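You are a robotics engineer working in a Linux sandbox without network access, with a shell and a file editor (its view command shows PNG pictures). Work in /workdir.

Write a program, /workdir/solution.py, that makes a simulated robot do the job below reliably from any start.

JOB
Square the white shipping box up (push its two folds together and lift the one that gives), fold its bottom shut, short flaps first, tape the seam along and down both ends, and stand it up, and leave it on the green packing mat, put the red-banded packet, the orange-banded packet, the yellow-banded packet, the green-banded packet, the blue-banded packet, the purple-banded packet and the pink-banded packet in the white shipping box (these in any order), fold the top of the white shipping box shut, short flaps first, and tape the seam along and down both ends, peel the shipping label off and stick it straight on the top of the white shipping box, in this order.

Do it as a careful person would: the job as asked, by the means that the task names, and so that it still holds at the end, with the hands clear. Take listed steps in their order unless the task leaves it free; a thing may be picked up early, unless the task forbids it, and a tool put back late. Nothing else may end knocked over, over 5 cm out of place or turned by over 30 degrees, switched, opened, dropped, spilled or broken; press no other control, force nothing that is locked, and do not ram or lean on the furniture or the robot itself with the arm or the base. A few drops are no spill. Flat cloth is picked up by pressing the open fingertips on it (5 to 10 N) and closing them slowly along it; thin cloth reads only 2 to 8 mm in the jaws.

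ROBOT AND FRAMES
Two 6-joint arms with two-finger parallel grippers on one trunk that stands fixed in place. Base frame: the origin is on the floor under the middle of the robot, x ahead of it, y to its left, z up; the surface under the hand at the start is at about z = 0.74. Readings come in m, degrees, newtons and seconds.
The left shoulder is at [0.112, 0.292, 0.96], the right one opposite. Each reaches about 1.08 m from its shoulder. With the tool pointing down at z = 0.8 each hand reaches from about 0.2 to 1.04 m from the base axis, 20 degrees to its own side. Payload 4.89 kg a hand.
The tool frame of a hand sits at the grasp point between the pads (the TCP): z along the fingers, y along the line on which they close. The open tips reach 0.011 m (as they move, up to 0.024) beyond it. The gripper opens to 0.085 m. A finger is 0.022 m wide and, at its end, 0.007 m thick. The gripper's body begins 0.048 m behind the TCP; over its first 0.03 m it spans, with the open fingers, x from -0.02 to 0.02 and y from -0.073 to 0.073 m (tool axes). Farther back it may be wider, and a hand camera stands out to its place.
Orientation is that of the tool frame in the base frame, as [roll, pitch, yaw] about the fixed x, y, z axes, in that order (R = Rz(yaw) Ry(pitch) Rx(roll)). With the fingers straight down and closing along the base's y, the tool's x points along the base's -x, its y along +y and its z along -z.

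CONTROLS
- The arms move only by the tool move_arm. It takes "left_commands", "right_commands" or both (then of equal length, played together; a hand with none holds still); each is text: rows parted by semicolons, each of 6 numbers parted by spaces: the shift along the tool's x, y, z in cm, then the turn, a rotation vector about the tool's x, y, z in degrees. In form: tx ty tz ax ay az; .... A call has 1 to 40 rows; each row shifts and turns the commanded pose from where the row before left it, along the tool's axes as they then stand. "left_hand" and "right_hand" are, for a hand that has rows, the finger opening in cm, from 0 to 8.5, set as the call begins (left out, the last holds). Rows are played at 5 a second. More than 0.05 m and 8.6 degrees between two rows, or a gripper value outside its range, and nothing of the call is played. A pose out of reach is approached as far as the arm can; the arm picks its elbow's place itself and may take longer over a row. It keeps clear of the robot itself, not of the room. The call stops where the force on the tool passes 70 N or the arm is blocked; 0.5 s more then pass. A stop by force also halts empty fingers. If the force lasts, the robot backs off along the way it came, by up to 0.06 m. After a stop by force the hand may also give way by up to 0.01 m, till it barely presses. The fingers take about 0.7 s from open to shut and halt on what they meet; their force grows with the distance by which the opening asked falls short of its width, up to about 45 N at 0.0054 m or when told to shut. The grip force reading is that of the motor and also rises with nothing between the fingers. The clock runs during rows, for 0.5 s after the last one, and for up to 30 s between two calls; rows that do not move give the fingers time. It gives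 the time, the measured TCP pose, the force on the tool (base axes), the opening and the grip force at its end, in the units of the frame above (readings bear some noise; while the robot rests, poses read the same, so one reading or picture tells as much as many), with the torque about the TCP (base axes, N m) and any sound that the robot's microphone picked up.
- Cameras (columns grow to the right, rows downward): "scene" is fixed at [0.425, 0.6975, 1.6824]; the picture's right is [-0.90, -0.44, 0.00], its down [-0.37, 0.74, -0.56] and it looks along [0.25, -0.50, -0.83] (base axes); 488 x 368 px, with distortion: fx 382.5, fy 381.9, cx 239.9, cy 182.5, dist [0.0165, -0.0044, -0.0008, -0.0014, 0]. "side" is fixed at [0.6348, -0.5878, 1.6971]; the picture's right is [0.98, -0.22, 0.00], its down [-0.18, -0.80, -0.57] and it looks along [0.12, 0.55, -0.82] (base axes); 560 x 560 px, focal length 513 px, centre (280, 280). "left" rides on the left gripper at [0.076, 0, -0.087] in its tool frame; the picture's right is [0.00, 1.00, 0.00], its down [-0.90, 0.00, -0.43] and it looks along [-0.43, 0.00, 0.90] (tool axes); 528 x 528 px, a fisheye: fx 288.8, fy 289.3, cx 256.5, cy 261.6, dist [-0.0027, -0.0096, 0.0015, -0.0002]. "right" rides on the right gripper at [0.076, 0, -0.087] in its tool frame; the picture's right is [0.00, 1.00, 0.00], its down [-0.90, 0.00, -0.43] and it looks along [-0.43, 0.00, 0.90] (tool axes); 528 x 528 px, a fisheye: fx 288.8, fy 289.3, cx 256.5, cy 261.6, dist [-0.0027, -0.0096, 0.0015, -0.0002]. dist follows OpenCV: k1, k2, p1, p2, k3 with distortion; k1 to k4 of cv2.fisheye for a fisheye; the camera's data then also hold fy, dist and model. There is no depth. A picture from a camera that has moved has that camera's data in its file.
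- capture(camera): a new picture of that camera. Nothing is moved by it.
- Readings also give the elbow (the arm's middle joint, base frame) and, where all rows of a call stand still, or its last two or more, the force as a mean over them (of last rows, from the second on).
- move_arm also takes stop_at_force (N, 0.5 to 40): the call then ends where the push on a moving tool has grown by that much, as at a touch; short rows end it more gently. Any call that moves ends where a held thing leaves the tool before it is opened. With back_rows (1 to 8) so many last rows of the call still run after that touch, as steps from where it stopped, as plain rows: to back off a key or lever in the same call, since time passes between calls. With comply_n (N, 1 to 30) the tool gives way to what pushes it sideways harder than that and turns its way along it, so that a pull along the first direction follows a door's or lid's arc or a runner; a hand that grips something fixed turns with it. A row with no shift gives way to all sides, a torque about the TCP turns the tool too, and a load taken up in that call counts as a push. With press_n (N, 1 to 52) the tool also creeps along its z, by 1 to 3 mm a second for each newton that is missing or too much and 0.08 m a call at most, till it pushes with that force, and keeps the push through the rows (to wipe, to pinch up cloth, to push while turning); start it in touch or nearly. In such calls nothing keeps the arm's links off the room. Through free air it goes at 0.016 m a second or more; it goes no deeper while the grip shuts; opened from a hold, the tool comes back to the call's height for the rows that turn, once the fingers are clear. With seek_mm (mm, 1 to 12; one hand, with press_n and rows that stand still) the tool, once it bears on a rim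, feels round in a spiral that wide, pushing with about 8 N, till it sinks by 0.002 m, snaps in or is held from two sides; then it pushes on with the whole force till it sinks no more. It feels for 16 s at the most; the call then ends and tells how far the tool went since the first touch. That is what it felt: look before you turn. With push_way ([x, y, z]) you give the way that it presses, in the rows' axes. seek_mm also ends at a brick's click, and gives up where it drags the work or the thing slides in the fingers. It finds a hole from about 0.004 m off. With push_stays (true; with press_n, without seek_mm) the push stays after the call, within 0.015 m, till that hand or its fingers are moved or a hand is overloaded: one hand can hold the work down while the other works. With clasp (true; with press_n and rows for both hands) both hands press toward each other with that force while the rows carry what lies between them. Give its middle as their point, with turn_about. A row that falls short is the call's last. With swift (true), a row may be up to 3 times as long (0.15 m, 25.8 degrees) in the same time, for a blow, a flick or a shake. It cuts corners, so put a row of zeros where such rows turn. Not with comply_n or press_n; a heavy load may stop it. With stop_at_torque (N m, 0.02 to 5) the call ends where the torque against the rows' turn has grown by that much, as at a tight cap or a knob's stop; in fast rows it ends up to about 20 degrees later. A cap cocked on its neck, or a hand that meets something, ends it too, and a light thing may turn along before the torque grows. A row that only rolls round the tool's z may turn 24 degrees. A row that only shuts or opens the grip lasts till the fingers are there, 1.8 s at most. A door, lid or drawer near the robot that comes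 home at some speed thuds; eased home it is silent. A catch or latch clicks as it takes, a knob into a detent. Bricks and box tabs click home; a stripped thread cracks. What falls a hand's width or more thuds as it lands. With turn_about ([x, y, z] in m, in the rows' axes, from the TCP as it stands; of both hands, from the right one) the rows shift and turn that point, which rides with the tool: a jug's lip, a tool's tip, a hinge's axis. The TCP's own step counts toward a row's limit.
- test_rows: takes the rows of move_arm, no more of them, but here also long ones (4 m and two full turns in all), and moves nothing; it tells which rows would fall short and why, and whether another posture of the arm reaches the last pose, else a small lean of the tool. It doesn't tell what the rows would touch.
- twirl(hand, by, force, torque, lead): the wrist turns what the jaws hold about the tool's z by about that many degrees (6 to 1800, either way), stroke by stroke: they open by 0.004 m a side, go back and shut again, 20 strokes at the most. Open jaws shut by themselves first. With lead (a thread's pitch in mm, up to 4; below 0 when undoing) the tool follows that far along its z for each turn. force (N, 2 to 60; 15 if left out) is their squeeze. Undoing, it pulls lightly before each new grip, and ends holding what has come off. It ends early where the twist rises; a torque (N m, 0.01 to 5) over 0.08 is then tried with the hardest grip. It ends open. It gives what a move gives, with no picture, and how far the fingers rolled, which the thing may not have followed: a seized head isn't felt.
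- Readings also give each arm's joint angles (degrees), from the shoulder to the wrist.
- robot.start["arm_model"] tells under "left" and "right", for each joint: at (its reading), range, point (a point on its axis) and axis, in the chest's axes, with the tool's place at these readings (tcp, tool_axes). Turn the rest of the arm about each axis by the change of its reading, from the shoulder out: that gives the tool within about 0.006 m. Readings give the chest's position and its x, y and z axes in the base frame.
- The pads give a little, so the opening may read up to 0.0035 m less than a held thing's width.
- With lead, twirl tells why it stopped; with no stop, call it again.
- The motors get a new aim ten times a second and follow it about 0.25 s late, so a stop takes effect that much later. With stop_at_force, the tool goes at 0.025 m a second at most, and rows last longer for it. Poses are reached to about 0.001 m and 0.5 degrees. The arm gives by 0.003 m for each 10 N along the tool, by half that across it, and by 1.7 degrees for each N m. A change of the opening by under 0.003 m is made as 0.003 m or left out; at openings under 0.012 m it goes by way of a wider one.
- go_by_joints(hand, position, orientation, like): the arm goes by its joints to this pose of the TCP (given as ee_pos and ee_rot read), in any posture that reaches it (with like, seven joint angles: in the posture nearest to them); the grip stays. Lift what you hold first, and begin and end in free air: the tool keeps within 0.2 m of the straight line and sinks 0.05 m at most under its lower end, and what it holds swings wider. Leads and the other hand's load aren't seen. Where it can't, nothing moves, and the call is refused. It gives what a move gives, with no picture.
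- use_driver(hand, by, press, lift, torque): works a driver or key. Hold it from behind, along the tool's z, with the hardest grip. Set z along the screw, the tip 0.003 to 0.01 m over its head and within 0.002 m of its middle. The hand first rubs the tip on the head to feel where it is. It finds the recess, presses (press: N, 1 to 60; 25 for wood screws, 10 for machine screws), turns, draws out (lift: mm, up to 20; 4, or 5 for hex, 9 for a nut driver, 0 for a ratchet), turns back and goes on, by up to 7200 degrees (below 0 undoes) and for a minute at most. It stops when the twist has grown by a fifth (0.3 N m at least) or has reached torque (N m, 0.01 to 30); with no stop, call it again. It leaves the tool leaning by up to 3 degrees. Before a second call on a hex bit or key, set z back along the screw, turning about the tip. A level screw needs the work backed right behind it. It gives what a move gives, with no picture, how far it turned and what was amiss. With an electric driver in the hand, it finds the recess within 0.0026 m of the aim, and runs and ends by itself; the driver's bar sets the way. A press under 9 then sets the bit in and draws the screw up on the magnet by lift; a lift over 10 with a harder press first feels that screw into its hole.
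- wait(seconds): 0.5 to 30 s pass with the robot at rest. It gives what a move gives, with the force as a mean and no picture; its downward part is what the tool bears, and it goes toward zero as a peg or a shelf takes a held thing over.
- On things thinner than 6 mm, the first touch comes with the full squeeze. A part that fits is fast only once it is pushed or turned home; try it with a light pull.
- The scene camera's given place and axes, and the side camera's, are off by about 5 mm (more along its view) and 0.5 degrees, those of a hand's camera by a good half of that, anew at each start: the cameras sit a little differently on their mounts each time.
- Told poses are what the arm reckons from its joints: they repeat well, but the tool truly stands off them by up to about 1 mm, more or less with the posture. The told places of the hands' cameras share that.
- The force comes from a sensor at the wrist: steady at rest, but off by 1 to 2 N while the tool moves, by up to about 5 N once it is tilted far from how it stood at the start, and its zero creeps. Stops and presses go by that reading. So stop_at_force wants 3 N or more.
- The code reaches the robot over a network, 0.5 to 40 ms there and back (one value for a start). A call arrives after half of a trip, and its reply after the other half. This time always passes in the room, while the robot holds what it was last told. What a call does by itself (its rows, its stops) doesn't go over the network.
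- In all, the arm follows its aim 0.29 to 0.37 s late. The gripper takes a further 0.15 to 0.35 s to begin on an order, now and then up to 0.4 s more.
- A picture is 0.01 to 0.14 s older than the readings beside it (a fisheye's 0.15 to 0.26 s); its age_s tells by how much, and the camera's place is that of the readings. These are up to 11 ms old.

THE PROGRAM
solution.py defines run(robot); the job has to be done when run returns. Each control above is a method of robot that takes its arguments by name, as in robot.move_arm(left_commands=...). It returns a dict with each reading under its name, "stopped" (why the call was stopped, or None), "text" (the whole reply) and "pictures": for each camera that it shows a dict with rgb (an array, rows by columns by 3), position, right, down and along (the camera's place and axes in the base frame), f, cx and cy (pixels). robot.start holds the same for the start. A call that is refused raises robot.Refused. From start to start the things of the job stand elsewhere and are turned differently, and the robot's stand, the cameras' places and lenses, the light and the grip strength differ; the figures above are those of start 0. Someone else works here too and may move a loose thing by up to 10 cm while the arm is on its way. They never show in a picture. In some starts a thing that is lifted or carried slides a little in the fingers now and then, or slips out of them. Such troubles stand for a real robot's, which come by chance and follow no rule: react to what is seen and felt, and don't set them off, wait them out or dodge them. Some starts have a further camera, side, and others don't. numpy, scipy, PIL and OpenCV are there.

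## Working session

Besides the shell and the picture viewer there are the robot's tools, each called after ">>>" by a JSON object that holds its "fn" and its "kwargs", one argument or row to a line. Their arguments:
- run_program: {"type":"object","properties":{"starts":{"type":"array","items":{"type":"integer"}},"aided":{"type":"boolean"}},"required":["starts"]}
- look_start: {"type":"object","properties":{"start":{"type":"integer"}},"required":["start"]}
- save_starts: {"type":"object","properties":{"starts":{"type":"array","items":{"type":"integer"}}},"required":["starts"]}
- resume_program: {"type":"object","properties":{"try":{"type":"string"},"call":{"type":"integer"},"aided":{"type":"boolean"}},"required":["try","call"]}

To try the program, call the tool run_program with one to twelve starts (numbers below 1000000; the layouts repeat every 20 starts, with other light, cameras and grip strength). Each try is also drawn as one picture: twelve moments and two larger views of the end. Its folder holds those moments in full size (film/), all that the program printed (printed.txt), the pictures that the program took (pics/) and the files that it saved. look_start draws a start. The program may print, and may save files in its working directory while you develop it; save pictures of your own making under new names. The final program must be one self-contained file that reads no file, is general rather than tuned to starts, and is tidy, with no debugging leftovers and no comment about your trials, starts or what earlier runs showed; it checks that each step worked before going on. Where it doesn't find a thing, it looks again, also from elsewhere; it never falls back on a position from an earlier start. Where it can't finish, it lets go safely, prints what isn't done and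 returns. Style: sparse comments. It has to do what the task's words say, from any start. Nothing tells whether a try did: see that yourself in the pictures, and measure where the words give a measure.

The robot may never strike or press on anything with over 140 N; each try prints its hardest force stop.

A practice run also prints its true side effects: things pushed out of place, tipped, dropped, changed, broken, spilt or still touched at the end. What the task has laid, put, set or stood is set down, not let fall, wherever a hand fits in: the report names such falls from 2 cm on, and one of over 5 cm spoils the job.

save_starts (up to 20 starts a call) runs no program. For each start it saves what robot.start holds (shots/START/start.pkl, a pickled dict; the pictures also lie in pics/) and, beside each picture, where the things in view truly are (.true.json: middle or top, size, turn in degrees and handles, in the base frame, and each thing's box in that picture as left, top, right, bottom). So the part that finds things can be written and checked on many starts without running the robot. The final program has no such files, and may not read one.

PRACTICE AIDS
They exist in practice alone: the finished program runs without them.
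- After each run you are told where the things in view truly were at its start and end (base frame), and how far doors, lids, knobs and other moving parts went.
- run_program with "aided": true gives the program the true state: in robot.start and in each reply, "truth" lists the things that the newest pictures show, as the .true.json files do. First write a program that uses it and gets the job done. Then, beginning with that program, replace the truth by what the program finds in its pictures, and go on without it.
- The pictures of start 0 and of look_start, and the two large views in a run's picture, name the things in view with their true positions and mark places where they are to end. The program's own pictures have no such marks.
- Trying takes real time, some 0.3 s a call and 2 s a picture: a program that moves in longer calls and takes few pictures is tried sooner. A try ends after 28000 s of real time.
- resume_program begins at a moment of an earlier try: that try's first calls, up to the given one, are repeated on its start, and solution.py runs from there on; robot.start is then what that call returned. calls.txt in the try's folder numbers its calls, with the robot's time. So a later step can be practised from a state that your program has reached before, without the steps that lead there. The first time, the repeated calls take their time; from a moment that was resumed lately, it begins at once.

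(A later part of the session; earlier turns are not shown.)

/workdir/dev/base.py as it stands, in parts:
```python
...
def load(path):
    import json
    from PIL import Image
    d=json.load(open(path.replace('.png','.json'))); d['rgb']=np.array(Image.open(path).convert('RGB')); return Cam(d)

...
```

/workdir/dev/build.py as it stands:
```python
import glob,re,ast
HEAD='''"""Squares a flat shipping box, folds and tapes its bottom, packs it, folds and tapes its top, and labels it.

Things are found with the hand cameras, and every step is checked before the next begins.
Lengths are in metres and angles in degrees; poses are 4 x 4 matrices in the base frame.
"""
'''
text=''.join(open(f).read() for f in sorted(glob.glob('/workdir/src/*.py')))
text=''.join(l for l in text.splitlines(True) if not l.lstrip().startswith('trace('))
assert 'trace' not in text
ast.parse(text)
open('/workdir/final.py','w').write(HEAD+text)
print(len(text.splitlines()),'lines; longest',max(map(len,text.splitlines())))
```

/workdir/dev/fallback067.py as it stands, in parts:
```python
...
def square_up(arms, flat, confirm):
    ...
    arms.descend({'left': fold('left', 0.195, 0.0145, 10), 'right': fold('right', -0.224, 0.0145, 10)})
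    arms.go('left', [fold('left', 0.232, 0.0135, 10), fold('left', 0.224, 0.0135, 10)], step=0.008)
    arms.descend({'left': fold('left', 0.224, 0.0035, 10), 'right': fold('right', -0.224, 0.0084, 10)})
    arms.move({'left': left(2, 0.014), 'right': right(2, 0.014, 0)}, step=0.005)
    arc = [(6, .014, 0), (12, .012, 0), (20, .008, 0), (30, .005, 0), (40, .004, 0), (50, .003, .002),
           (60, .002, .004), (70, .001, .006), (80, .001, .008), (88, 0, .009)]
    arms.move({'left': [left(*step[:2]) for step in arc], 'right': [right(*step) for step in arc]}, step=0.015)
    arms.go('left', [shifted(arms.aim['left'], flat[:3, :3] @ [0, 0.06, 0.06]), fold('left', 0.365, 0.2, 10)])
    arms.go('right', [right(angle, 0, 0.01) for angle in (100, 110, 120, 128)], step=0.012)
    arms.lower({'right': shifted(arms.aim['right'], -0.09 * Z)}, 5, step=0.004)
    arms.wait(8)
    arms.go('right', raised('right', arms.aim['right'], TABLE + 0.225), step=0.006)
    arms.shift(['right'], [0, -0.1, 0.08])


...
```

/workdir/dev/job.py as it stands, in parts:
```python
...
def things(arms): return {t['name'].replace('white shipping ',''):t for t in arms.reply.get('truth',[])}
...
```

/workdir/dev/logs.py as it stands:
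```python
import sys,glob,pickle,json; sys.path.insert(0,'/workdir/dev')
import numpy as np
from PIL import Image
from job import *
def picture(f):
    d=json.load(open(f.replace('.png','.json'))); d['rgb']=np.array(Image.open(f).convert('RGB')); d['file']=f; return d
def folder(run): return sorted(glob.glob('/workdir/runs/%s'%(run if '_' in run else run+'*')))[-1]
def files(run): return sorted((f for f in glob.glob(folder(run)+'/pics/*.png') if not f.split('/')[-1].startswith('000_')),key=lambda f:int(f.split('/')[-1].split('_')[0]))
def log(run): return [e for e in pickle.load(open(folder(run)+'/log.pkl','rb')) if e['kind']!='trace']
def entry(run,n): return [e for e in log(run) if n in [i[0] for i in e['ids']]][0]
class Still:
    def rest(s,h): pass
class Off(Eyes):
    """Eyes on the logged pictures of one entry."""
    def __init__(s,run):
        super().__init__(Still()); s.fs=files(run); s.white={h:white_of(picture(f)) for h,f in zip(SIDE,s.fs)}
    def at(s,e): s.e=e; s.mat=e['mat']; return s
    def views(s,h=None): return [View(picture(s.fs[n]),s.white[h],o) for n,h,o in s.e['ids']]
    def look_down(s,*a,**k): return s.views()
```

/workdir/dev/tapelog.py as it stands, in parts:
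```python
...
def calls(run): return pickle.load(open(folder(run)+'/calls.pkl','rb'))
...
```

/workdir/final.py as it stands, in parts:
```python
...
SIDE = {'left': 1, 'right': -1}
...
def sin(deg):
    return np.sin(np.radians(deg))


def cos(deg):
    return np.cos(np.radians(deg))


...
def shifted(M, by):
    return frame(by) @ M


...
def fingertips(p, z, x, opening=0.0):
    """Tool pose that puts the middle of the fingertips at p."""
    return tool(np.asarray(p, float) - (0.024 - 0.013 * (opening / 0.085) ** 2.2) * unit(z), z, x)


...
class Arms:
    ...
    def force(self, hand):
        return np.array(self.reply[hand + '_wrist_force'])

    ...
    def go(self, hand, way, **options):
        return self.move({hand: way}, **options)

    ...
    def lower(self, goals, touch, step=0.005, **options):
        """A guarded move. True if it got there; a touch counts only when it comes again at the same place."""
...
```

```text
grip 22 t 1172 calls 494 box[4 6 1] gun[2 3 0] hold[3 2 2] packet[2 5 5] label[1 3 0]
TIP TEST
[('white shipping box', [0.628, 0.004, 0.742], -90.0, 0, [0.74, 0.743]), ('shipping label', [0.681, 0.003, 0.793], -1.0, 90, [0.747, 0.839])]
[('white shipping box', [0.628, 0.004, 0.742], -90.0, 0, [0.74, 0.743]), ('shipping label', [0.681, 0.003, 0.793], -1.0, 90, [0.747, 0.839])]
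[('white shipping box', [0.628, 0.004, 0.742], -90.0, 0, [0.74, 0.743]), ('shipping label', [0.681, 0.003, 0.793], -1.0, 90, [0.747, 0.839])]

start 212: the program ran to its end; ended at 1206 s after 490 calls; force stops 0; side effects: none; picture: runs/067_start212/film.png
truly, at the start (base frame, m): green packing mat top [0.748, 0.05, 0.74], turned 90.0 degrees; red-banded packet middle [0.713, 0.349, 0.75], turned -7.0 degrees; white shipping box inside top [0.695, 0.135, 0.828], turned -90.0 degrees; orange-banded packet middle [0.948, 0.453, 0.75], turned -86.0 degrees; yellow-banded packet middle [0.875, 0.562, 0.75], turned -141.0 degrees; green-banded packet middle [0.606, 0.357, 0.75], turned 110.0 degrees; blue-banded packet middle [0.847, 0.443, 0.75], turned 93.0 degrees; purple-banded packet middle [0.759, 0.473, 0.75], turned -91.0 degrees; pink-banded packet middle [0.741, 0.57, 0.75], turned 167.0 degrees; shipping label middle [0.798, -0.415, 0.815], turned -90.0 degrees; white shipping box back bottom flap middle [0.646, -0.035, 0.752], turned to 0.0 degrees (shut 90.0, open 0.0); white shipping box right bottom flap middle [0.65, -0.08, 0.745], turned to -0.0 degrees (shut 90.0, open 0.0); white shipping box back wall middle [0.74, -0.035, 0.752], turned to 178.0 degrees (shut 90.0, open 0.0); white shipping box front bottom flap middle [0.646, 0.135, 0.742], turned to 0.0 degrees (shut 90.0, open 0.0); white shipping box right wall middle [0.74, -0.08, 0.745], turned to 2.0 degrees (shut 90.0, open 0.0); white shipping box left bottom flap middle [0.65, 0.18, 0.749], turned to 0.0 degrees (shut 90.0, open 0.0)
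truly, at the end (base frame, m): white shipping box middle [0.797, 0.05, 0.792], turned -90.0 degrees; green packing mat top [0.748, 0.05, 0.74], turned 90.0 degrees; red-banded packet middle [0.763, -0.002, 0.757], turned -91.0 degrees; white shipping box inside top [0.71, 0.05, 0.748], turned -90.0 degrees; orange-banded packet middle [0.722, 0.043, 0.771], turned -87.0 degrees; yellow-banded packet middle [0.707, -0.003, 0.757], turned 90.0 degrees; green-banded packet middle [0.757, 0.096, 0.757], turned -90.0 degrees; blue-banded packet middle [0.704, 0.094, 0.757], turned 90.0 degrees; purple-banded packet middle [0.653, -0.004, 0.757], turned 90.0 degrees; pink-banded packet middle [0.647, 0.095, 0.757], turned -90.0 degrees; shipping label middle [0.746, 0.048, 0.845], turned -2.0 degrees; white shipping box left top flap middle [0.711, 0.137, 0.839], turned to 89.9 degrees (shut 90.0, open 0.0)
truly, parts that move: white shipping box back bottom flap turns from 90 (shut) to 0 (open) degrees: 0 at the start, -1 to 90.3 on the way, 90.1 at the end; white shipping box right bottom flap turns from 90 (shut) to 0 (open) degrees: -0 at the start, -0 to 146.4 on the way, 89.7 at the end; white shipping box back wall turns from 90 (shut) to 0 (open) degrees: 178 at the start, 56.4 to 178 on the way, 91.4 at the end; white shipping box front bottom flap turns from 90 (shut) to 0 (open) degrees: 0 at the start, -1 to 90.3 on the way, 90 at the end; white shipping box right wall turns from 90 (shut) to 0 (open) degrees: 2 at the start, 2 to 135 on the way, 88.6 at the end; white shipping box left bottom flap turns from 90 (shut) to 0 (open) degrees: 0 at the start, 0 to 146.2 on the way, 89.7 at the end; white shipping box left wall turns from 90 (shut) to 0 (open) degrees: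 2 at the start, 2 to 92.8 on the way, 88.6 at the end; white shipping box left top flap turns from 90 (shut) to 0 (open) degrees: 0 at the start, 0 to 142.6 on the way, 89.9 at the end
257 OFF hold [ 2.4 -1.  -5.2] pic [34]
1098 label share 0.9375
1198 label on True (array([36., -2., 52.]), np.float64(-2.0), 0, [0.845, 0.845])
square@0[bw=178; bw=87 lw=93 rw=93] fold@63[lw=88; bbf=50 fbf=51 lw=88] tape@98[sag0; bw=92 lw=88; lw=88] stand@191[lw=88 rw=88; rw=88] put@215[] fold@315[ltf=87 lw=88 rtf=86; bw=92 ltf=86 rtf=86; btf=50 ftf=50 ltf=88 rtf=88] tape@350[sag0] stick@435[]
grip 19 t 1206 calls 490 box[6 6 2] gun[2 3 0] hold[3 2 5] packet[2 5 3] label[2 1 0]

start 213: the program ran to its end; ended at 1198 s after 489 calls; force stops 0; side effects: none; picture: runs/067_start213/film.png
truly, at the start (base frame, m): white shipping box middle [0.74, 0.035, 0.742], turned -90.0 degrees; green packing mat top [0.748, -0.05, 0.74], turned 90.0 degrees; red-banded packet middle [0.608, 0.237, 0.75], turned 21.0 degrees; white shipping box inside top [0.695, 0.035, 0.828], turned -90.0 degrees; orange-banded packet middle [0.733, 0.272, 0.75], turned 20.0 degrees; yellow-banded packet middle [0.94, 0.33, 0.75], turned 99.0 degrees; green-banded packet middle [0.93, 0.225, 0.75], turned 9.0 degrees; blue-banded packet middle [0.733, 0.388, 0.75], turned 126.0 degrees; purple-banded packet middle [0.587, 0.386, 0.75], turned 101.0 degrees; pink-banded packet middle [0.865, 0.381, 0.75], turned -75.0 degrees; shipping label middle [0.798, -0.515, 0.815], turned -90.0 degrees; white shipping box back bottom flap middle [0.646, -0.135, 0.752], turned to 0.0 degrees (shut 90.0, open 0.0); white shipping box back wall middle [0.74, -0.135, 0.752], turned to 178.0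 degrees (shut 90.0, open 0.0); white shipping box right bottom flap middle [0.65, -0.18, 0.745], turned to -0.0 degrees (shut 90.0, open 0.0); white shipping box right wall middle [0.74, -0.18, 0.745], turned to 2.0 degrees (shut 90.0, open 0.0); white shipping box front bottom flap middle [0.646, 0.035, 0.742], turned to 0.0 degrees (shut 90.0, open 0.0)
truly, at the end (base frame, m): white shipping box middle [0.797, -0.055, 0.792], turned -91.0 degrees; green packing mat top [0.748, -0.05, 0.74], turned 90.0 degrees; red-banded packet middle [0.757, -0.11, 0.757], turned -92.0 degrees; white shipping box inside top [0.71, -0.053, 0.748], turned -91.0 degrees; orange-banded packet middle [0.646, -0.105, 0.757], turned -92.0 degrees; yellow-banded packet middle [0.705, -0.055, 0.778], turned -91.0 degrees; green-banded packet middle [0.704, -0.105, 0.757], turned -91.0 degrees; blue-banded packet middle [0.647, -0.002, 0.757], turned -91.0 degrees; purple-banded packet middle [0.766, -0.006, 0.757], turned 88.0 degrees; pink-banded packet middle [0.708, -0.002, 0.757], turned 89.0 degrees; shipping label middle [0.74, -0.057, 0.846], turned -1.0 degrees; white shipping box right top flap middle [0.707, -0.143, 0.839], turned to 89.9 degrees (shut 90.0, open 0.0); white shipping box right wall middle [0.707, -0.187, 0.792], turned to 88.6 degrees (shut 90.0, open 0.0)
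truly, parts that move: white shipping box back bottom flap turns from 90 (shut) to 0 (open) degrees: 0 at the start, 0 to 90.3 on the way, 90.1 at the end; white shipping box back wall turns from 90 (shut) to 0 (open) degrees: 178 at the start, 45.1 to 178 on the way, 91.4 at the end; white shipping box right bottom flap turns from 90 (shut) to 0 (open) degrees: -0 at the start, -0 to 144.6 on the way, 89.7 at the end; white shipping box right wall turns from 90 (shut) to 0 (open) degrees: 2 at the start, 2 to 134.9 on the way, 88.6 at the end; white shipping box front bottom flap turns from 90 (shut) to 0 (open) degrees: 0 at the start, 0 to 90.3 on the way, 90 at the end; white shipping box left wall turns from 90 (shut) to 0 (open) degrees: 2 at the start, 2 to 92.8 on the way, 88.6 at the end; white shipping box left bottom flap turns from 90 (shut) to 0 (open) degrees: 0 at the start, 0 to 147.2 on the way, 89.7 at the end; white shipping box left top flap turns from 90 (shut) to 0 (open) degrees: 0 at the start, 0 to 144 on the way, 89.9 at the end
1090 label share 0.8963
1191 label on True (array([30., -3., 53.]), np.float64(0.0), 0, [0.845, 0.847])
square@0[bw=178; bw=87 lw=93 rw=93] fold@60[rbf=88; lw=88 rbf=88; bbf=50 fbf=51 lw=88] tape@95[sag-0; lw=88] stand@187[lw=88 rw=88; lw=88] put@211[] fold@312[ltf=88 lw=88 rtf=86; bw=92 ltf=87 rtf=86; btf=50 ftf=50 ltf=88 rtf=88] tape@347[sag-0] stick@434[]
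grip 44 t 1198 calls 489 box[6 6 1] gun[4 4 1] hold[3 1 5] packet[2 5 6] label[1 5 0]

start 215: the program ran to its end; ended at 1296 s after 529 calls; force stops 1, the hardest at 70 N; side effects: none; picture: runs/067_start215/film.png
truly, at the start (base frame, m): white shipping box middle [0.681, 0.081, 0.742], turned -92.0 degrees; green packing mat top [0.748, 0.0, 0.74], turned 90.0 degrees; red-banded packet middle [0.621, 0.285, 0.75], turned 26.0 degrees; white shipping box inside top [0.636, 0.083, 0.828], turned -92.0 degrees; orange-banded packet middle [0.989, 0.447, 0.75], turned -18.0 degrees; yellow-banded packet middle [0.739, 0.281, 0.75], turned -35.0 degrees; green-banded packet middle [0.87, 0.275, 0.75], turned -90.0 degrees; blue-banded packet middle [0.778, 0.395, 0.75], turned -109.0 degrees; purple-banded packet middle [0.671, 0.422, 0.75], turned 37.0 degrees; pink-banded packet middle [0.974, 0.333, 0.75], turned -131.0 degrees; shipping label middle [0.78, -0.482, 0.815], turned -69.0 degrees; white shipping box back bottom flap middle [0.581, -0.086, 0.752], turned to 0.0 degrees (shut 90.0, open 0.0); white shipping box right bottom flap middle [0.583, -0.131, 0.745], turned to -0.0 degrees (shut 90.0, open 0.0); white shipping box back wall middle [0.675, -0.089, 0.752], turned to 178.0 degrees (shut 90.0, open 0.0); white shipping box right wall middle [0.673, -0.134, 0.745], turned to 2.0 degrees (shut 90.0, open 0.0); white shipping box front bottom flap middle [0.587, 0.084, 0.742], turned to 0.0 degrees (shut 90.0, open 0.0)
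truly, at the end (base frame, m): white shipping box middle [0.793, 0.001, 0.792], turned -90.0 degrees; green packing mat top [0.748, 0.0, 0.74], turned 90.0 degrees; red-banded packet middle [0.761, 0.054, 0.757], turned 90.0 degrees; white shipping box inside top [0.706, 0.001, 0.748], turned -90.0 degrees; orange-banded packet middle [0.704, 0.002, 0.778], turned 92.0 degrees; yellow-banded packet middle [0.647, 0.053, 0.757], turned 89.0 degrees; green-banded packet middle [0.701, 0.049, 0.757], turned -90.0 degrees; blue-banded packet middle [0.648, -0.054, 0.757], turned 90.0 degrees; purple-banded packet middle [0.756, -0.051, 0.757], turned -90.0 degrees; pink-banded packet middle [0.702, -0.054, 0.757], turned 89.0 degrees; shipping label middle [0.739, 0.0, 0.846], turned 0.0 degrees; blue tape gun middle [0.723, -0.292, 0.769], turned 5.0 degrees
truly, parts that move: white shipping box back bottom flap turns from 90 (shut) to 0 (open) degrees: 0 at the start, 0 to 90.3 on the way, 90.1 at the end; white shipping box right bottom flap turns from 90 (shut) to 0 (open) degrees: -0 at the start, -0 to 147.8 on the way, 89.7 at the end; white shipping box back wall turns from 90 (shut) to 0 (open) degrees: 178 at the start, 45 to 178 on the way, 90.8 at the end; white shipping box right wall turns from 90 (shut) to 0 (open) degrees: 2 at the start, 2 to 135 on the way, 89.2 at the end; white shipping box front bottom flap turns from 90 (shut) to 0 (open) degrees: 0 at the start, 0 to 90.3 on the way, 90 at the end; white shipping box left wall turns from 90 (shut) to 0 (open) degrees: 2 at the start, 2 to 93.1 on the way, 89.2 at the end; white shipping box back top flap turns from 90 (shut) to 0 (open) degrees: 0 at the start, -1.3 to 90.3 on the way, 90 at the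 end; white shipping box left top flap turns from 90 (shut) to 0 (open) degrees: 0 at the start, 0 to 145.2 on the way, 89.9 at the end
Setback: stopped in row 5 (right hand): the force on the tool passed its limit at 70 N (the readings are from after the stop); the commanded pose is now the measured one
36   (call 20)
50 OFF box [9.  5.  1.8] pic [14, 15]
50 OTHER SHAPE bw=151 lw=29 pic [14, 15]
56 box_is_at False true off [-9. -5. -2.] pic [16, 17]
Setback: the box has moved
59   (call 36)
70 OFF box [12.5  5.5  2. ] pic [22, 23]
1187 label share 0.965
1289 label on True (array([33., -1., 53.]), np.float64(0.0), 0, [0.845, 0.846])
square@0[bw=178; bw=178; bw=87 lw=93 rw=93] fold@86[lbf=87; bbf=51 fbf=50 lbf=88] tape@121[sag0] stand@211[] put@235[] fold@351[ltf=88 rtf=85; btf=50 ftf=50 ltf=88 rtf=88] tape@386[sag-0] stick@474[]
grip 35 t 1296 calls 529 box[12  5  2] gun[2 2 0] hold[3 1 2] packet[4 3 5] label[1 2 0]

start 218: the program ran to its end; ended at 1248 s after 520 calls; force stops 0; side effects: none; picture: runs/067_start218/film.png
truly, at the start (base frame, m): white shipping box middle [0.628, 0.161, 0.742], turned -77.0 degrees; green packing mat top [0.698, 0.1, 0.74], turned 90.0 degrees; red-banded packet middle [0.696, 0.409, 0.75], turned -76.0 degrees; white shipping box inside top [0.585, 0.151, 0.828], turned -77.0 degrees; orange-banded packet middle [0.592, 0.36, 0.75], turned 149.0 degrees; yellow-banded packet middle [0.811, 0.599, 0.75], turned -73.0 degrees; green-banded packet middle [0.877, 0.443, 0.75], turned 119.0 degrees; blue-banded packet middle [0.666, 0.627, 0.75], turned 9.0 degrees; purple-banded packet middle [0.594, 0.482, 0.75], turned 117.0 degrees; pink-banded packet middle [0.764, 0.506, 0.75], turned 4.0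 degrees; shipping label middle [0.669, -0.412, 0.815], turned -119.0 degrees; white shipping box back bottom flap middle [0.576, -0.026, 0.752], turned to 0.0 degrees (shut 90.0, open 0.0); white shipping box right bottom flap middle [0.591, -0.069, 0.745], turned to -0.0 degrees (shut 90.0, open 0.0); white shipping box back wall middle [0.668, -0.004, 0.752], turned to 178.0 degrees (shut 90.0, open 0.0); white shipping box right wall middle [0.678, -0.049, 0.745], turned to 2.0 degrees (shut 90.0, open 0.0); white shipping box front bottom flap middle [0.537, 0.139, 0.742], turned to 0.0 degrees (shut 90.0, open 0.0)
truly, at the end (base frame, m): white shipping box middle [0.743, 0.099, 0.792], turned -90.0 degrees; green packing mat top [0.698, 0.1, 0.74], turned 90.0 degrees; red-banded packet middle [0.594, 0.051, 0.757], turned -91.0 degrees; white shipping box inside top [0.657, 0.1, 0.748], turned -90.0 degrees; orange-banded packet middle [0.705, 0.154, 0.757], turned -88.0 degrees; yellow-banded packet middle [0.653, 0.05, 0.757], turned 89.0 degrees; green-banded packet middle [0.669, 0.102, 0.771], turned -88.0 degrees; blue-banded packet middle [0.596, 0.151, 0.757], turned 91.0 degrees; purple-banded packet middle [0.712, 0.05, 0.757], turned 89.0 degrees; pink-banded packet middle [0.65, 0.152, 0.757], turned 89.0 degrees; shipping label middle [0.692, 0.099, 0.845], turned 0.0 degrees; label feeder middle [0.689, -0.424, 0.777], turned -119.0 degrees; white shipping box left top flap middle [0.658, 0.187, 0.839], turned to 89.9 degrees (shut 90.0, open 0.0); white shipping box left wall middle [0.657, 0.23, 0.792], turned to 88.7 degrees (shut 90.0, open 0.0); white shipping box back top flap middle [0.613, 0.096, 0.843], turned to 90.0 degrees (shut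 90.0, open 0.0); blue tape gun middle [0.682, -0.232, 0.769], turned 11.0 degrees
truly, parts that move: white shipping box back bottom flap turns from 90 (shut) to 0 (open) degrees: 0 at the start, 0 to 90.3 on the way, 90.1 at the end; white shipping box right bottom flap turns from 90 (shut) to 0 (open) degrees: -0 at the start, -0 to 146.3 on the way, 89.7 at the end; white shipping box back wall turns from 90 (shut) to 0 (open) degrees: 178 at the start, 45 to 178 on the way, 91.3 at the end; white shipping box right wall turns from 90 (shut) to 0 (open) degrees: 2 at the start, 2 to 135 on the way, 88.7 at the end; white shipping box front bottom flap turns from 90 (shut) to 0 (open) degrees: 0 at the start, 0 to 90.3 on the way, 90 at the end; white shipping box left top flap turns from 90 (shut) to 0 (open) degrees: 0 at the start, 0 to 143.8 on the way, 89.9 at the end; white shipping box front top flap turns from 90 (shut) to 0 (open) degrees: 0 at the start, 0 to 90.3 on the way, 90.2 at the end; white shipping box left wall turns from 90 (shut) to 0 (open) degrees: 2 at the start, 2 to 124.5 on the way, 88.7 at the end
628 short by 0.0046
1138 label share 0.9214
1240 label on True (array([35., -1., 52.]), np.float64(0.0), 0, [0.845, 0.846])
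square@0[bw=178; bw=87 lw=93 rw=93] fold@65[lw=88; lbf=88 lw=88; bbf=50 fbf=50 lw=88] tape@100[sag1; bw=92; lw=88] stand@194[lw=88 rw=88; lw=88] put@218[] fold@319[ltf=87 rtf=86 rw=88; bw=92 ltf=87 rtf=86; btf=51 ftf=51 ltf=88 rtf=88] tape@354[sag-0; noreach] stick@464[]
grip 41 t 1248 calls 520 box[3 5 1] gun[2 4 2] hold[1 1 3] packet[2 4 4] label[2 1 0]
```

```bash
cd /workdir; python3 dev/build.py && cp final.py dev/fallback067.py; grep -n "" runs/067_start215/calls.txt | sed -n 14,21p; cat > solution.py <<'E'
import sys; sys.path.insert(0,'/workdir/dev')
from job import *
import pickle
def run(robot):
    arms=Arms(robot)
    name='061_start119' if arms.reply['clock']>45 else '067_start215'
    flat=[c for c in pickle.load(open('/workdir/runs/%s/calls.pkl'%name,'rb')) if 'square_up' in c['where']][0]['box']
    def fold(hand, y, height, lean):
        inward = -SIDE[hand]
        z, face = np.array([0, inward * sin(lean), -cos(lean)]), np.array([0, inward * cos(lean), sin(lean)])
        return flat @ fingertips(np.array([0, y, height]) - 0.007 * face, z, -X)
    def right(angle, push, inset):
        arm = 0.17 - inset
        return fold('right', -0.045 - arm * cos(angle) + push, np.interp(angle, [10, 50], [0.0025, 0.004]) + arm * sin(angle), 10)
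    robot.capture(camera='scene'); robot.capture(camera='right')
    def show(tag):
        th=things(arms)
        print(tag,np.round(arms.force('right'),1),[t['now'] for n,t in th.items() if 'right wall' in n and 'now' in t],th.get('box',{}).get('centre'))
    show('start')
    inset=0.009
    for a in (94,100,106,112,120,128):
        inset=np.clip(inset-0.0003*(arms.force('right')[2]-14),0.005,0.011)
        try: arms.go('right',right(a,0,inset),step=0.012)
        except Trouble as e: print(e); show(a); return
        show('%d %.4f'%(a,inset))
    print(arms.lower({'right': shifted(arms.aim['right'], -0.09 * Z)}, 5, step=0.004)); show('down')
E
```

```text
1343 lines; longest 130
14:14 21.9 s move_arm
15:15 23.4 s move_arm
16:16 25.1 s move_arm
17:17 29.5 s move_arm
18:18 31.6 s move_arm
19:19 33.0 s move_arm
20:20 35.7 s move_arm
21:21 40.8 s move_arm
```

>>> {"fn": "resume_program", "kwargs": {
  "try": "061_start119",
  "call": 31,
  "aided": true
}}

```text
start 119: the program ran to its end; ended at 65 s after 10 calls; force stops 0; side effects: parcel right is still touched; picture: runs/068_start119/film.png
truly, at the start (base frame, m): white shipping box middle [0.735, 0.046, 0.742], turned -93.0 degrees; green packing mat top [0.798, -0.05, 0.74], turned 90.0 degrees; red-banded packet middle [0.688, 0.263, 0.75], turned 124.0 degrees; white shipping box inside top [0.69, 0.049, 0.828], turned -93.0 degrees; orange-banded packet middle [0.819, 0.235, 0.75], turned 8.0 degrees; yellow-banded packet middle [1.019, 0.257, 0.75], turned 19.0 degrees; green-banded packet middle [0.923, 0.215, 0.75], turned -82.0 degrees; blue-banded packet middle [0.696, 0.428, 0.75], turned -161.0 degrees; purple-banded packet middle [0.844, 0.363, 0.75], turned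 -127.0 degrees; pink-banded packet middle [1.005, 0.343, 0.75], turned -7.0 degrees; shipping label middle [0.838, -0.566, 0.815], turned -89.0 degrees; white shipping box back bottom flap middle [0.631, -0.118, 0.752], turned to 0.0 degrees (shut 90.0, open 0.0); white shipping box right bottom flap middle [0.632, -0.163, 0.745], turned to -0.0 degrees (shut 90.0, open 0.0); white shipping box back wall middle [0.724, -0.123, 0.752], turned to 178.0 degrees (shut 90.0, open 0.0); white shipping box right wall middle [0.722, -0.169, 0.745], turned to 2.0 degrees (shut 90.0, open 0.0); white shipping box right top flap middle [0.811, -0.174, 0.745], turned to -0.0 degrees (shut 90.0, open 0.0)
truly, at the end (base frame, m): white shipping box middle [0.734, 0.079, 0.742], turned -89.0 degrees; green packing mat top [0.798, -0.05, 0.74], turned 90.0 degrees; red-banded packet middle [0.687, 0.276, 0.75], turned 128.0 degrees; white shipping box inside top [0.69, 0.078, 0.828], turned -89.0 degrees; orange-banded packet middle [0.82, 0.243, 0.75], turned 1.0 degrees; yellow-banded packet middle [1.019, 0.257, 0.75], turned 19.0 degrees; green-banded packet middle [0.923, 0.215, 0.75], turned -82.0 degrees; blue-banded packet middle [0.696, 0.428, 0.75], turned -161.0 degrees; purple-banded packet middle [0.844, 0.363, 0.75], turned -127.0 degrees; pink-banded packet middle [1.005, 0.343, 0.75], turned -7.0 degrees; shipping label middle [0.838, -0.566, 0.815], turned -89.0 degrees; white shipping box right wall middle [0.735, 0.007, 0.805], turned to 134.7 degrees (shut 90.0, open 0.0); white shipping box right top flap middle [0.825, 0.008, 0.805], turned to -0.0 degrees (shut 90.0, open 0.0); white shipping box right bottom flap middle [0.645, 0.006, 0.805], turned to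 0.0 degrees (shut 90.0, open 0.0); white shipping box front top flap middle [0.828, 0.08, 0.742], turned to 0.1 degrees (shut 90.0, open 0.0); white shipping box front bottom flap middle [0.64, 0.077, 0.742], turned to 0.1 degrees (shut 90.0, open 0.0)
truly, parts that move: white shipping box back bottom flap turns from 90 (shut) to 0 (open) degrees: 0 at the start, 0 to 0 on the way, 0 at the end; white shipping box right bottom flap turns from 90 (shut) to 0 (open) degrees: -0 at the start, -0 to -0 on the way, 0 at the end; white shipping box back wall turns from 90 (shut) to 0 (open) degrees: 178 at the start, 45.2 to 178 on the way, 45.3 at the end; white shipping box right wall turns from 90 (shut) to 0 (open) degrees: 2 at the start, 2 to 134.8 on the way, 134.7 at the end; white shipping box right top flap turns from 90 (shut) to 0 (open) degrees: -0 at the start, -0 to -0 on the way, -0 at the end; white shipping box back top flap turns from 90 (shut) to 0 (open) degrees: 0 at the start, 0 to 0 on the way, 0 at the end; white shipping box left wall turns from 90 (shut) to 0 (open) degrees: 88.3 at the start, 88.3 to 134.8 on the way, 134.7 at the end; white shipping box left top flap turns from 90 (shut) to 0 (open) degrees: 0 at the start, 0 to 0 on the way, 0 at the end
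start [-3.5 -2.6 19. ] [88.3] [0.734, 0.035, 0.742]
94 0.0075 [-3.5 -0.3 20.7] [92.7] [0.735, 0.043, 0.742]
100 0.0055 [-3.3  0.7 19.4] [98.8] [0.735, 0.043, 0.742]
106 0.0050 [-3.8  2.7 19.2] [105.0] [0.735, 0.042, 0.742]
112 0.0050 [-0.1 -1.4  1.4] [108.6] [0.734, 0.053, 0.742]
120 0.0088 [ 0.1 -0.7  1.2] [110.5] [0.735, 0.071, 0.742]
128 0.0110 [ 0.2 -1.6  1. ] [117.7] [0.734, 0.076, 0.742]
False
down [0.  0.  1.3] [134.7] [0.734, 0.079, 0.742]
```

>>> {"fn": "resume_program", "kwargs": {
  "try": "067_start215",
  "call": 18,
  "aided": true
}}

```text
start 215: the program ran to its end; ended at 33 s after 3 calls; force stops 1, the hardest at 70 N; side effects: parcel back is still touched; picture: runs/069_start215/film.png
truly, at the start (base frame, m): white shipping box middle [0.681, 0.081, 0.742], turned -92.0 degrees; green packing mat top [0.748, 0.0, 0.74], turned 90.0 degrees; red-banded packet middle [0.621, 0.285, 0.75], turned 26.0 degrees; white shipping box inside top [0.636, 0.083, 0.828], turned -92.0 degrees; orange-banded packet middle [0.989, 0.447, 0.75], turned -18.0 degrees; yellow-banded packet middle [0.739, 0.281, 0.75], turned -35.0 degrees; green-banded packet middle [0.87, 0.275, 0.75], turned -90.0 degrees; blue-banded packet middle [0.778, 0.395, 0.75], turned -109.0 degrees; purple-banded packet middle [0.671, 0.422, 0.75], turned 37.0 degrees; pink-banded packet middle [0.974, 0.333, 0.75], turned -131.0 degrees; shipping label middle [0.78, -0.482, 0.815], turned -69.0 degrees; white shipping box back bottom flap middle [0.581, -0.086, 0.752], turned to 0.0 degrees (shut 90.0, open 0.0); white shipping box right bottom flap middle [0.583, -0.131, 0.745], turned to -0.0 degrees (shut 90.0, open 0.0); white shipping box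 back wall middle [0.675, -0.089, 0.752], turned to 178.0 degrees (shut 90.0, open 0.0); white shipping box right wall middle [0.673, -0.134, 0.745], turned to 2.0 degrees (shut 90.0, open 0.0); white shipping box front bottom flap middle [0.587, 0.084, 0.742], turned to 0.0 degrees (shut 90.0, open 0.0)
truly, at the end (base frame, m): white shipping box middle [0.68, 0.085, 0.742], turned -92.0 degrees; green packing mat top [0.748, 0.0, 0.74], turned 90.0 degrees; red-banded packet middle [0.621, 0.285, 0.75], turned 26.0 degrees; white shipping box inside top [0.636, 0.086, 0.828], turned -92.0 degrees; orange-banded packet middle [0.989, 0.447, 0.75], turned -18.0 degrees; yellow-banded packet middle [0.739, 0.281, 0.75], turned -35.0 degrees; green-banded packet middle [0.87, 0.275, 0.75], turned -90.0 degrees; blue-banded packet middle [0.778, 0.395, 0.75], turned -109.0 degrees; purple-banded packet middle [0.671, 0.422, 0.75], turned 37.0 degrees; pink-banded packet middle [0.974, 0.333, 0.75], turned -131.0 degrees; shipping label middle [0.78, -0.482, 0.815], turned -69.0 degrees; white shipping box right wall middle [0.676, -0.042, 0.829], turned to 93.7 degrees (shut 90.0, open 0.0); white shipping box right top flap middle [0.766, -0.045, 0.828], turned to -0.0 degrees (shut 90.0, open 0.0); white shipping box right bottom flap middle [0.586, -0.038, 0.828], turned to -0.0 degrees (shut 90.0, open 0.0); white shipping box back wall middle [0.681, 0.096, 0.915], turned to 86.3 degrees (shut 90.0, open 0.0); white shipping box back top flap middle [0.774, 0.092, 0.915], turned to 0.0 degrees (shut 90.0, open 0.0)
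truly, parts that move: white shipping box back bottom flap turns from 90 (shut) to 0 (open) degrees: 0 at the start, 0 to 0 on the way, 0 at the end; white shipping box right bottom flap turns from 90 (shut) to 0 (open) degrees: -0 at the start, -0 to -0 on the way, -0 at the end; white shipping box back wall turns from 90 (shut) to 0 (open) degrees: 178 at the start, 86.3 to 178 on the way, 86.3 at the end; white shipping box right wall turns from 90 (shut) to 0 (open) degrees: 2 at the start, 2 to 93.7 on the way, 93.7 at the end; white shipping box front bottom flap turns from 90 (shut) to 0 (open) degrees: 0 at the start, 0 to 0 on the way, 0 at the end; white shipping box left wall turns from 90 (shut) to 0 (open) degrees: 2 at the start, 2 to 89.2 on the way, 89.2 at the end; white shipping box back top flap turns from 90 (shut) to 0 (open) degrees: 0 at the start, 0 to 0 on the way, 0 at the end; white shipping box left top flap turns from 90 (shut) to 0 (open) degrees: 0 at the start, 0 to 0 on the way, 0 at the end
start [ 3.9 -1.7 15.6] [88.4] [0.68, 0.08, 0.742]
stopped in row 2 (right hand): the force on the tool passed its limit at 70 N (the readings are from after the stop); the commanded pose is now the measured one
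94 [-1.3 -1.2  1.4] [93.7] [0.68, 0.085, 0.742]
```

```bash
cd /workdir && python3 - <<'E'
s=open('solution.py').read()
s=s[:s.index("    inset=0.009")]+'''    for a in (100,110,120,128):
        for k in range(3):
            r=arms.go('right',right(a,0,0.009),step=0.005,touch=35)
            show('%d %s %s'%(a,r,(arms.reply['stopped'] or '')[:70]))
            if not r: break
    print(arms.lower({'right': shifted(arms.aim['right'], -0.09 * Z)}, 5, step=0.004)); show('down')
'''
open('solution.py','w').write(s)
E
```

```text
(no output)
```

>>> {"fn": "resume_program", "kwargs": {
  "try": "067_start215",
  "call": 18,
  "aided": true
}}

```text
start 215: the program ran to its end; ended at 44 s after 8 calls; force stops 0; side effects: parcel right is still touched; picture: runs/070_start215/film.png
truly, at the start (base frame, m): white shipping box middle [0.681, 0.081, 0.742], turned -92.0 degrees; green packing mat top [0.748, 0.0, 0.74], turned 90.0 degrees; red-banded packet middle [0.621, 0.285, 0.75], turned 26.0 degrees; white shipping box inside top [0.636, 0.083, 0.828], turned -92.0 degrees; orange-banded packet middle [0.989, 0.447, 0.75], turned -18.0 degrees; yellow-banded packet middle [0.739, 0.281, 0.75], turned -35.0 degrees; green-banded packet middle [0.87, 0.275, 0.75], turned -90.0 degrees; blue-banded packet middle [0.778, 0.395, 0.75], turned -109.0 degrees; purple-banded packet middle [0.671, 0.422, 0.75], turned 37.0 degrees; pink-banded packet middle [0.974, 0.333, 0.75], turned -131.0 degrees; shipping label middle [0.78, -0.482, 0.815], turned -69.0 degrees; white shipping box back bottom flap middle [0.581, -0.086, 0.752], turned to 0.0 degrees (shut 90.0, open 0.0); white shipping box right bottom flap middle [0.583, -0.131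, 0.745], turned to -0.0 degrees (shut 90.0, open 0.0); white shipping box back wall middle [0.675, -0.089, 0.752], turned to 178.0 degrees (shut 90.0, open 0.0); white shipping box right wall middle [0.673, -0.134, 0.745], turned to 2.0 degrees (shut 90.0, open 0.0); white shipping box front bottom flap middle [0.587, 0.084, 0.742], turned to 0.0 degrees (shut 90.0, open 0.0)
truly, at the end (base frame, m): white shipping box middle [0.68, 0.123, 0.742], turned -92.0 degrees; green packing mat top [0.748, 0.0, 0.74], turned 90.0 degrees; red-banded packet middle [0.621, 0.298, 0.75], turned 16.0 degrees; white shipping box inside top [0.635, 0.125, 0.828], turned -92.0 degrees; orange-banded packet middle [0.989, 0.447, 0.75], turned -18.0 degrees; yellow-banded packet middle [0.739, 0.298, 0.75], turned -23.0 degrees; green-banded packet middle [0.87, 0.275, 0.75], turned -90.0 degrees; blue-banded packet middle [0.778, 0.395, 0.75], turned -109.0 degrees; purple-banded packet middle [0.671, 0.422, 0.75], turned 37.0 degrees; pink-banded packet middle [0.974, 0.333, 0.75], turned -131.0 degrees; shipping label middle [0.78, -0.482, 0.815], turned -69.0 degrees; white shipping box right wall middle [0.677, 0.052, 0.805], turned to 135.0 degrees (shut 90.0, open 0.0); white shipping box right top flap middle [0.767, 0.049, 0.805], turned to -0.0 degrees (shut 90.0, open 0.0); white shipping box right bottom flap middle [0.588, 0.055, 0.805], turned to -0.0 degrees (shut 90.0, open 0.0); white shipping box front bottom flap middle [0.586, 0.126, 0.742], turned to 0.0 degrees (shut 90.0, open 0.0); white shipping box back wall middle [0.683, 0.244, 0.866], turned to 45.0 degrees (shut 90.0, open 0.0)
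truly, parts that move: white shipping box back bottom flap turns from 90 (shut) to 0 (open) degrees: 0 at the start, 0 to 0 on the way, 0 at the end; white shipping box right bottom flap turns from 90 (shut) to 0 (open) degrees: -0 at the start, -0 to -0 on the way, -0 at the end; white shipping box back wall turns from 90 (shut) to 0 (open) degrees: 178 at the start, 45 to 178 on the way, 45 at the end; white shipping box right wall turns from 90 (shut) to 0 (open) degrees: 2 at the start, 2 to 135 on the way, 135 at the end; white shipping box front bottom flap turns from 90 (shut) to 0 (open) degrees: 0 at the start, 0 to 0 on the way, 0 at the end; white shipping box right top flap turns from 90 (shut) to 0 (open) degrees: -0 at the start, -0 to -0 on the way, -0 at the end; white shipping box back top flap turns from 90 (shut) to 0 (open) degrees: 0 at the start, 0 to 0 on the way, 0 at the end; white shipping box left wall turns from 90 (shut) to 0 (open) degrees: 88.4 at the start, 88.4 to 135 on the way, 135 at the end
start [ 3.9 -1.7 15.6] [88.4] [0.68, 0.08, 0.742]
100 False  [ 3.7  2.3 22.2] [98.7] [0.68, 0.088, 0.742]
110 False  [-0.5 -0.6  0.9] [106.1] [0.679, 0.099, 0.742]
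120 False  [-0.5 -0.6  0.7] [109.3] [0.68, 0.118, 0.742]
128 False  [0.2 0.1 0.7] [117.5] [0.68, 0.121, 0.742]
False
down [ 0.2 -0.5  0.8] [135.0] [0.68, 0.123, 0.742]
```

```bash
cd /workdir && python3 - <<'E'
p='src/e_box.py'; s=open(p).read()
s=s.replace("""    arms.go('right', [right(angle, 0, 0.01) for angle in (100, 110, 120, 128)], step=0.012)
""","""    for angle in (100, 110, 120, 128):
        arms.lower({'right': right(angle, 0, 0.01)}, 35)
""")
open(p,'w').write(s)
E
python3 dev/tapelog.py 067_start202 105 156 | cut -c1-170
```

```text
105 roll/press   tcp [ -12. -310.  120.] F [-1.  -7.7 -2.4] M [-1.14  0.15 -0.38] w22.0 L [-1.  7. 25.]  box[-2.  3.]   1 gun[ 20. -18.  45.]
106 roll/press   tcp [ -12. -311.  119.] F [-0.9 -6.  -3. ] M [-1.06  0.14 -0.35] w22.0 L [-1.  6. 24.]  box[-1.  2.]   1 gun[ 20. -18.  46.]
107 roll         tcp [ -13. -310.  140.] F [-0.9 -5.3 -3.8] M [-1.05  0.12 -0.37] w22.0 L [-1.  7. 25.]  box[-2.  3.]   1 gun[ 19. -18.  45.]
108 roll/press   tcp [ -13. -310.  140.] F [-1.1 -7.8 -2.1] M [-1.09  0.11 -0.42] w22.0 L [-2.  7. 25.]  box[-2.  3.]   1 gun[ 20. -18.  45.]
109 roll/press   tcp [ -13. -310.  140.] F [-0.9 -5.6 -3.7] M [-1.07  0.1  -0.37] w22.0 L [-1.  6. 24.]  box[-2.  3.]   1 gun[ 19. -18.  45.]
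110 roll/press   tcp [ -13. -310.  140.] F [-1.  -7.7 -2.1] M [-1.1   0.12 -0.41] w22.0 L [-1.  7. 25.]  box[-2.  3.]   1 gun[ 20. -18.  45.]
111 roll/press   tcp [ -13. -310.  140.] F [-0.7 -5.5 -3.2] M [-1.11  0.16 -0.36] w22.0 L [-1.  7. 25.]  box[-2.  3.]   1 gun[ 19. -18.  45.]
112 roll/press   tcp [ -13. -310.  140.] F [-1.  -7.8 -2.2] M [-1.07  0.13 -0.39] w22.0 L [-2.  7. 25.]  box[-2.  3.]   1 gun[ 20. -18.  45.]
113 roll/press   tcp [ -13. -309.  140.] F [-0.5 -8.  -2.1] M [-1.07  0.17 -0.33] w22.0 L [-1.  7. 24.]  box[-2.  3.]   1 gun[ 20. -18.  45.]
114 roll/press   tcp [ -13. -310.  140.] F [-0.4 -4.8 -3.3] M [-1.01  0.19 -0.3 ] w22.0 L [-1.  6. 24.]  box[-2.  3.]   1 gun[ 20. -18.  45.]
115 roll/press   tcp [ -13. -309.  140.] F [-1.1 -8.9 -2.2] M [-1.07  0.1  -0.36] w22.0 L [-1.  7. 25.]  box[-2.  3.]   1 gun[ 20. -18.  45.]
116 roll/press   tcp [ -13. -310.  140.] F [-0.5 -5.2 -3.4] M [-1.01  0.17 -0.29] w22.0 L [-1.  6. 24.]  box[-2.  3.]   1 gun[ 20. -18.  45.]
117 roll/press   tcp [ -13. -310.  140.] F [-0.7 -7.9 -2.1] M [-1.02  0.13 -0.32] w22.0 L [-1.  7. 25.]  box[-2.  3.]   1 gun[ 19. -18.  45.]
118 roll/press   tcp [ -13. -310.  140.] F [-0.9 -5.6 -3.4] M [-1.05  0.13 -0.34] w22.0 L [-1.  7. 24.]  box[-2.  3.]   1 gun[ 20. -18.  45.]
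119 roll/press   tcp [ -13. -310.  140.] F [-0.7 -7.6 -1.9] M [-1.09  0.17 -0.36] w22.0 L [-1.  7. 24.]  box[-2.  3.]   1 gun[ 20. -18.  45.]
121 steer        tcp [-12. -81. 259.] F [-1.7 -0.2 -5. ] M [ 0.14 -0.2   0.03] w22.0 L [ 1.  1. 23.]  box[-1.  1.]   1 gun[ 20. -17.  46.]
122 steer        tcp [-12. -82. 259.] F [-1.6 -0.1 -4.7] M [ 0.14 -0.17  0.02] w22.0 L [ 1.  1. 23.]  box[-1.  1.]   1 gun[ 20. -17.  46.]
123 land         tcp [-12. -81. 252.] F [-1.6  0.8  1.4] M [-0.   -0.13 -0.02] w22.0 L [ 1. -1. 24.]  box[-1.  1.]   1 gun[ 20. -18.  46.]
124 land/press   tcp [-12. -81. 252.] F [-1.4  0.6  2.1] M [ 0.02 -0.12  0.  ] w22.0 L [ 1. -1. 24.]  box[-1.  1.]   1 gun[ 20. -18.  46.]
125 roll         tcp [-13. -55. 252.] F [-0.9 -1.   2.1] M [-0.29 -0.12  0.  ] w22.0 L [ 1. -1. 24.]  box[-1.  1.]   1 gun[ 20. -18.  46.]
126 roll         tcp [-13. -26. 252.] F [-1.9 -1.5  2.2] M [-0.18 -0.14  0.07] w22.0 L [ 1. -1. 24.]  box[-1.  1.]   1 gun[ 20. -18.  46.]
127              tcp [-12. -26. 252.] F [-1.4 -1.2 -1.8] M [ 0.03 -0.22  0.09] w22.0 L [-1.  1. -2.]  box[-1.  1.]   1 gun[ 20. -17.  46.]
128              tcp [-12. -27. 252.] F [-1.2 -0.6 -4.1] M [ 0.19 -0.11  0.06] w22.0 L [-1.  1. -2.]  box[-1.  1.]   1 gun[ 20. -18.  46.]
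129 hold_down    tcp [-13. -27. 252.] F [-1.7 -0.7 -4.1] M [ 0.17 -0.19  0.1 ] w22.0 L [-1.  0. -2.]  box[-1.  1.]   1 gun[ 20. -18.  47.]
130 hold_down    tcp [-13. -27. 252.] F [-1.7 -0.7 -4.1] M [ 0.19 -0.2   0.08] w22.0 L [-1.  1.  1.]  box[-1.  1.]   1 gun[ 20. -18.  45.]
131 hold_down/press tcp [-13. -26. 252.] F [-1.4 -0.7 -4.5] M [ 0.19 -0.16  0.08] w22.0 L [-1.  2. 16.]  box[-1.  1.]   1 gun[ 20. -18.  46.]
132 hold_down/press tcp [-13. -26. 252.] F [-1.6 -0.5 -4.3] M [ 0.21 -0.15  0.08] w22.0 L [-0.  4. 20.]  box[-0.  1.]   1 gun[ 20. -18.  46.]
133 roll/press   tcp [-14. -26. 252.] F [-1.3  0.5  1.8] M [ 0.   -0.23  0.06] w22.0 L [-0.  3. 20.]  box[-0.  1.]   1 gun[ 20. -17.  46.]
134 roll         tcp [-13.  11. 251.] F [-1.7 -1.3  3.5] M [-0.39 -0.13  0.04] w22.0 L [ 0.  3. 20.]  box[-0.  1.]   1 gun[ 20. -17.  46.]
135 roll/press   tcp [-13.  12. 251.] F [-1.5 -1.   2.3] M [-0.25 -0.1   0.05] w22.0 L [ 0.  3. 20.]  box[-0.  1.]   1 gun[ 20. -17.  46.]
136 roll         tcp [-13.  50. 251.] F [-1.  -1.2  1.8] M [-0.22 -0.09  0.06] w22.0 L [-0.  3. 20.]  box[-0.  1.]   1 gun[ 20. -17.  46.]
137 roll         tcp [-13.  87. 251.] F [-1.9 -0.9  1.7] M [-0.25 -0.23  0.08] w22.0 L [ 0.  3. 20.]  box[-0.  1.]   1 gun[ 20. -18.  46.]
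138 roll         tcp [-13. 125. 251.] F [-1.6 -1.2  1.5] M [-0.26 -0.14  0.04] w22.0 L [-0.  3. 20.]  box[-0.  1.]   1 gun[ 20. -18.  47.]
139 roll         tcp [-13. 163. 251.] F [-1.9 -1.4  2.3] M [-0.35 -0.25  0.05] w22.0 L [-0.  3. 20.]  box[-0.  1.]   1 gun[ 20. -17.  46.]
144 steer        tcp [-14. 297. 192.] F [-2.8 -0.7 -5.4] M [ 0.21 -0.27  0.24] w22.0 L [-0.  3. 20.]  box[-0.  1.]   1 gun[ 20. -18.  46.]
145 lower        tcp [-14. 297. 176.] F [-2.6 -0.6 -5.2] M [ 0.23 -0.2   0.25] w22.0 L [-1.  3. 20.]  box[-0.  1.]   1 gun[ 20. -18.  45.]
146 land         tcp [-14. 289. 176.] F [-3.  -0.2 -5.6] M [ 0.18 -0.26  0.24] w22.0 L [-0.  3. 20.]  box[-0.  1.]   1 gun[ 20. -18.  46.]
147 land/press   tcp [-14. 284. 176.] F [-2.3  4.3 -5.2] M [ 0.69 -0.28  0.21] w22.0 L [-0.  2. 20.]  box[-0.  1.]   1 gun[ 20. -17.  47.]
148 land/press   tcp [-14. 283. 175.] F [-2.6  6.  -5.3] M [ 0.83 -0.33  0.23] w22.0 L [-0.  2. 20.]  box[-0.  1.]   1 gun[ 19. -17.  46.]
149 roll         tcp [-13. 283. 155.] F [-2.6  5.6 -4.1] M [ 0.99 -0.19  0.24] w22.0 L [-0.  2. 20.]  box[-1. -0.]   1 gun[ 20. -17.  47.]
150 roll         tcp [-14. 283. 134.] F [-2.4  4.9 -4.7] M [ 0.91 -0.24  0.27] w22.0 L [-1.  2. 20.]  box[-1. -0.]   1 gun[ 20. -16.  46.]
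151 roll/press   tcp [-14. 281. 133.] F [-2.   6.8 -4.4] M [ 1.1  -0.26  0.27] w22.0 L [-0.  1. 20.]  box[-1. -0.]   1 gun[ 20. -17.  47.]
152 steer        tcp [-12. 268. 161.] F [-2.3  0.1 -5.4] M [ 0.16 -0.22  0.11] w22.0 L [-0.  1. 20.]  box[-1. -0.]   1 gun[ 20. -17.  46.]
153              tcp [-13. 282. 209.] F [-2.2 -0.3 -5.7] M [ 0.14 -0.28  0.11] w22.0 L [-1.  1. 20.]  box[-1. -0.]   1 gun[ 19. -17.  46.]
```

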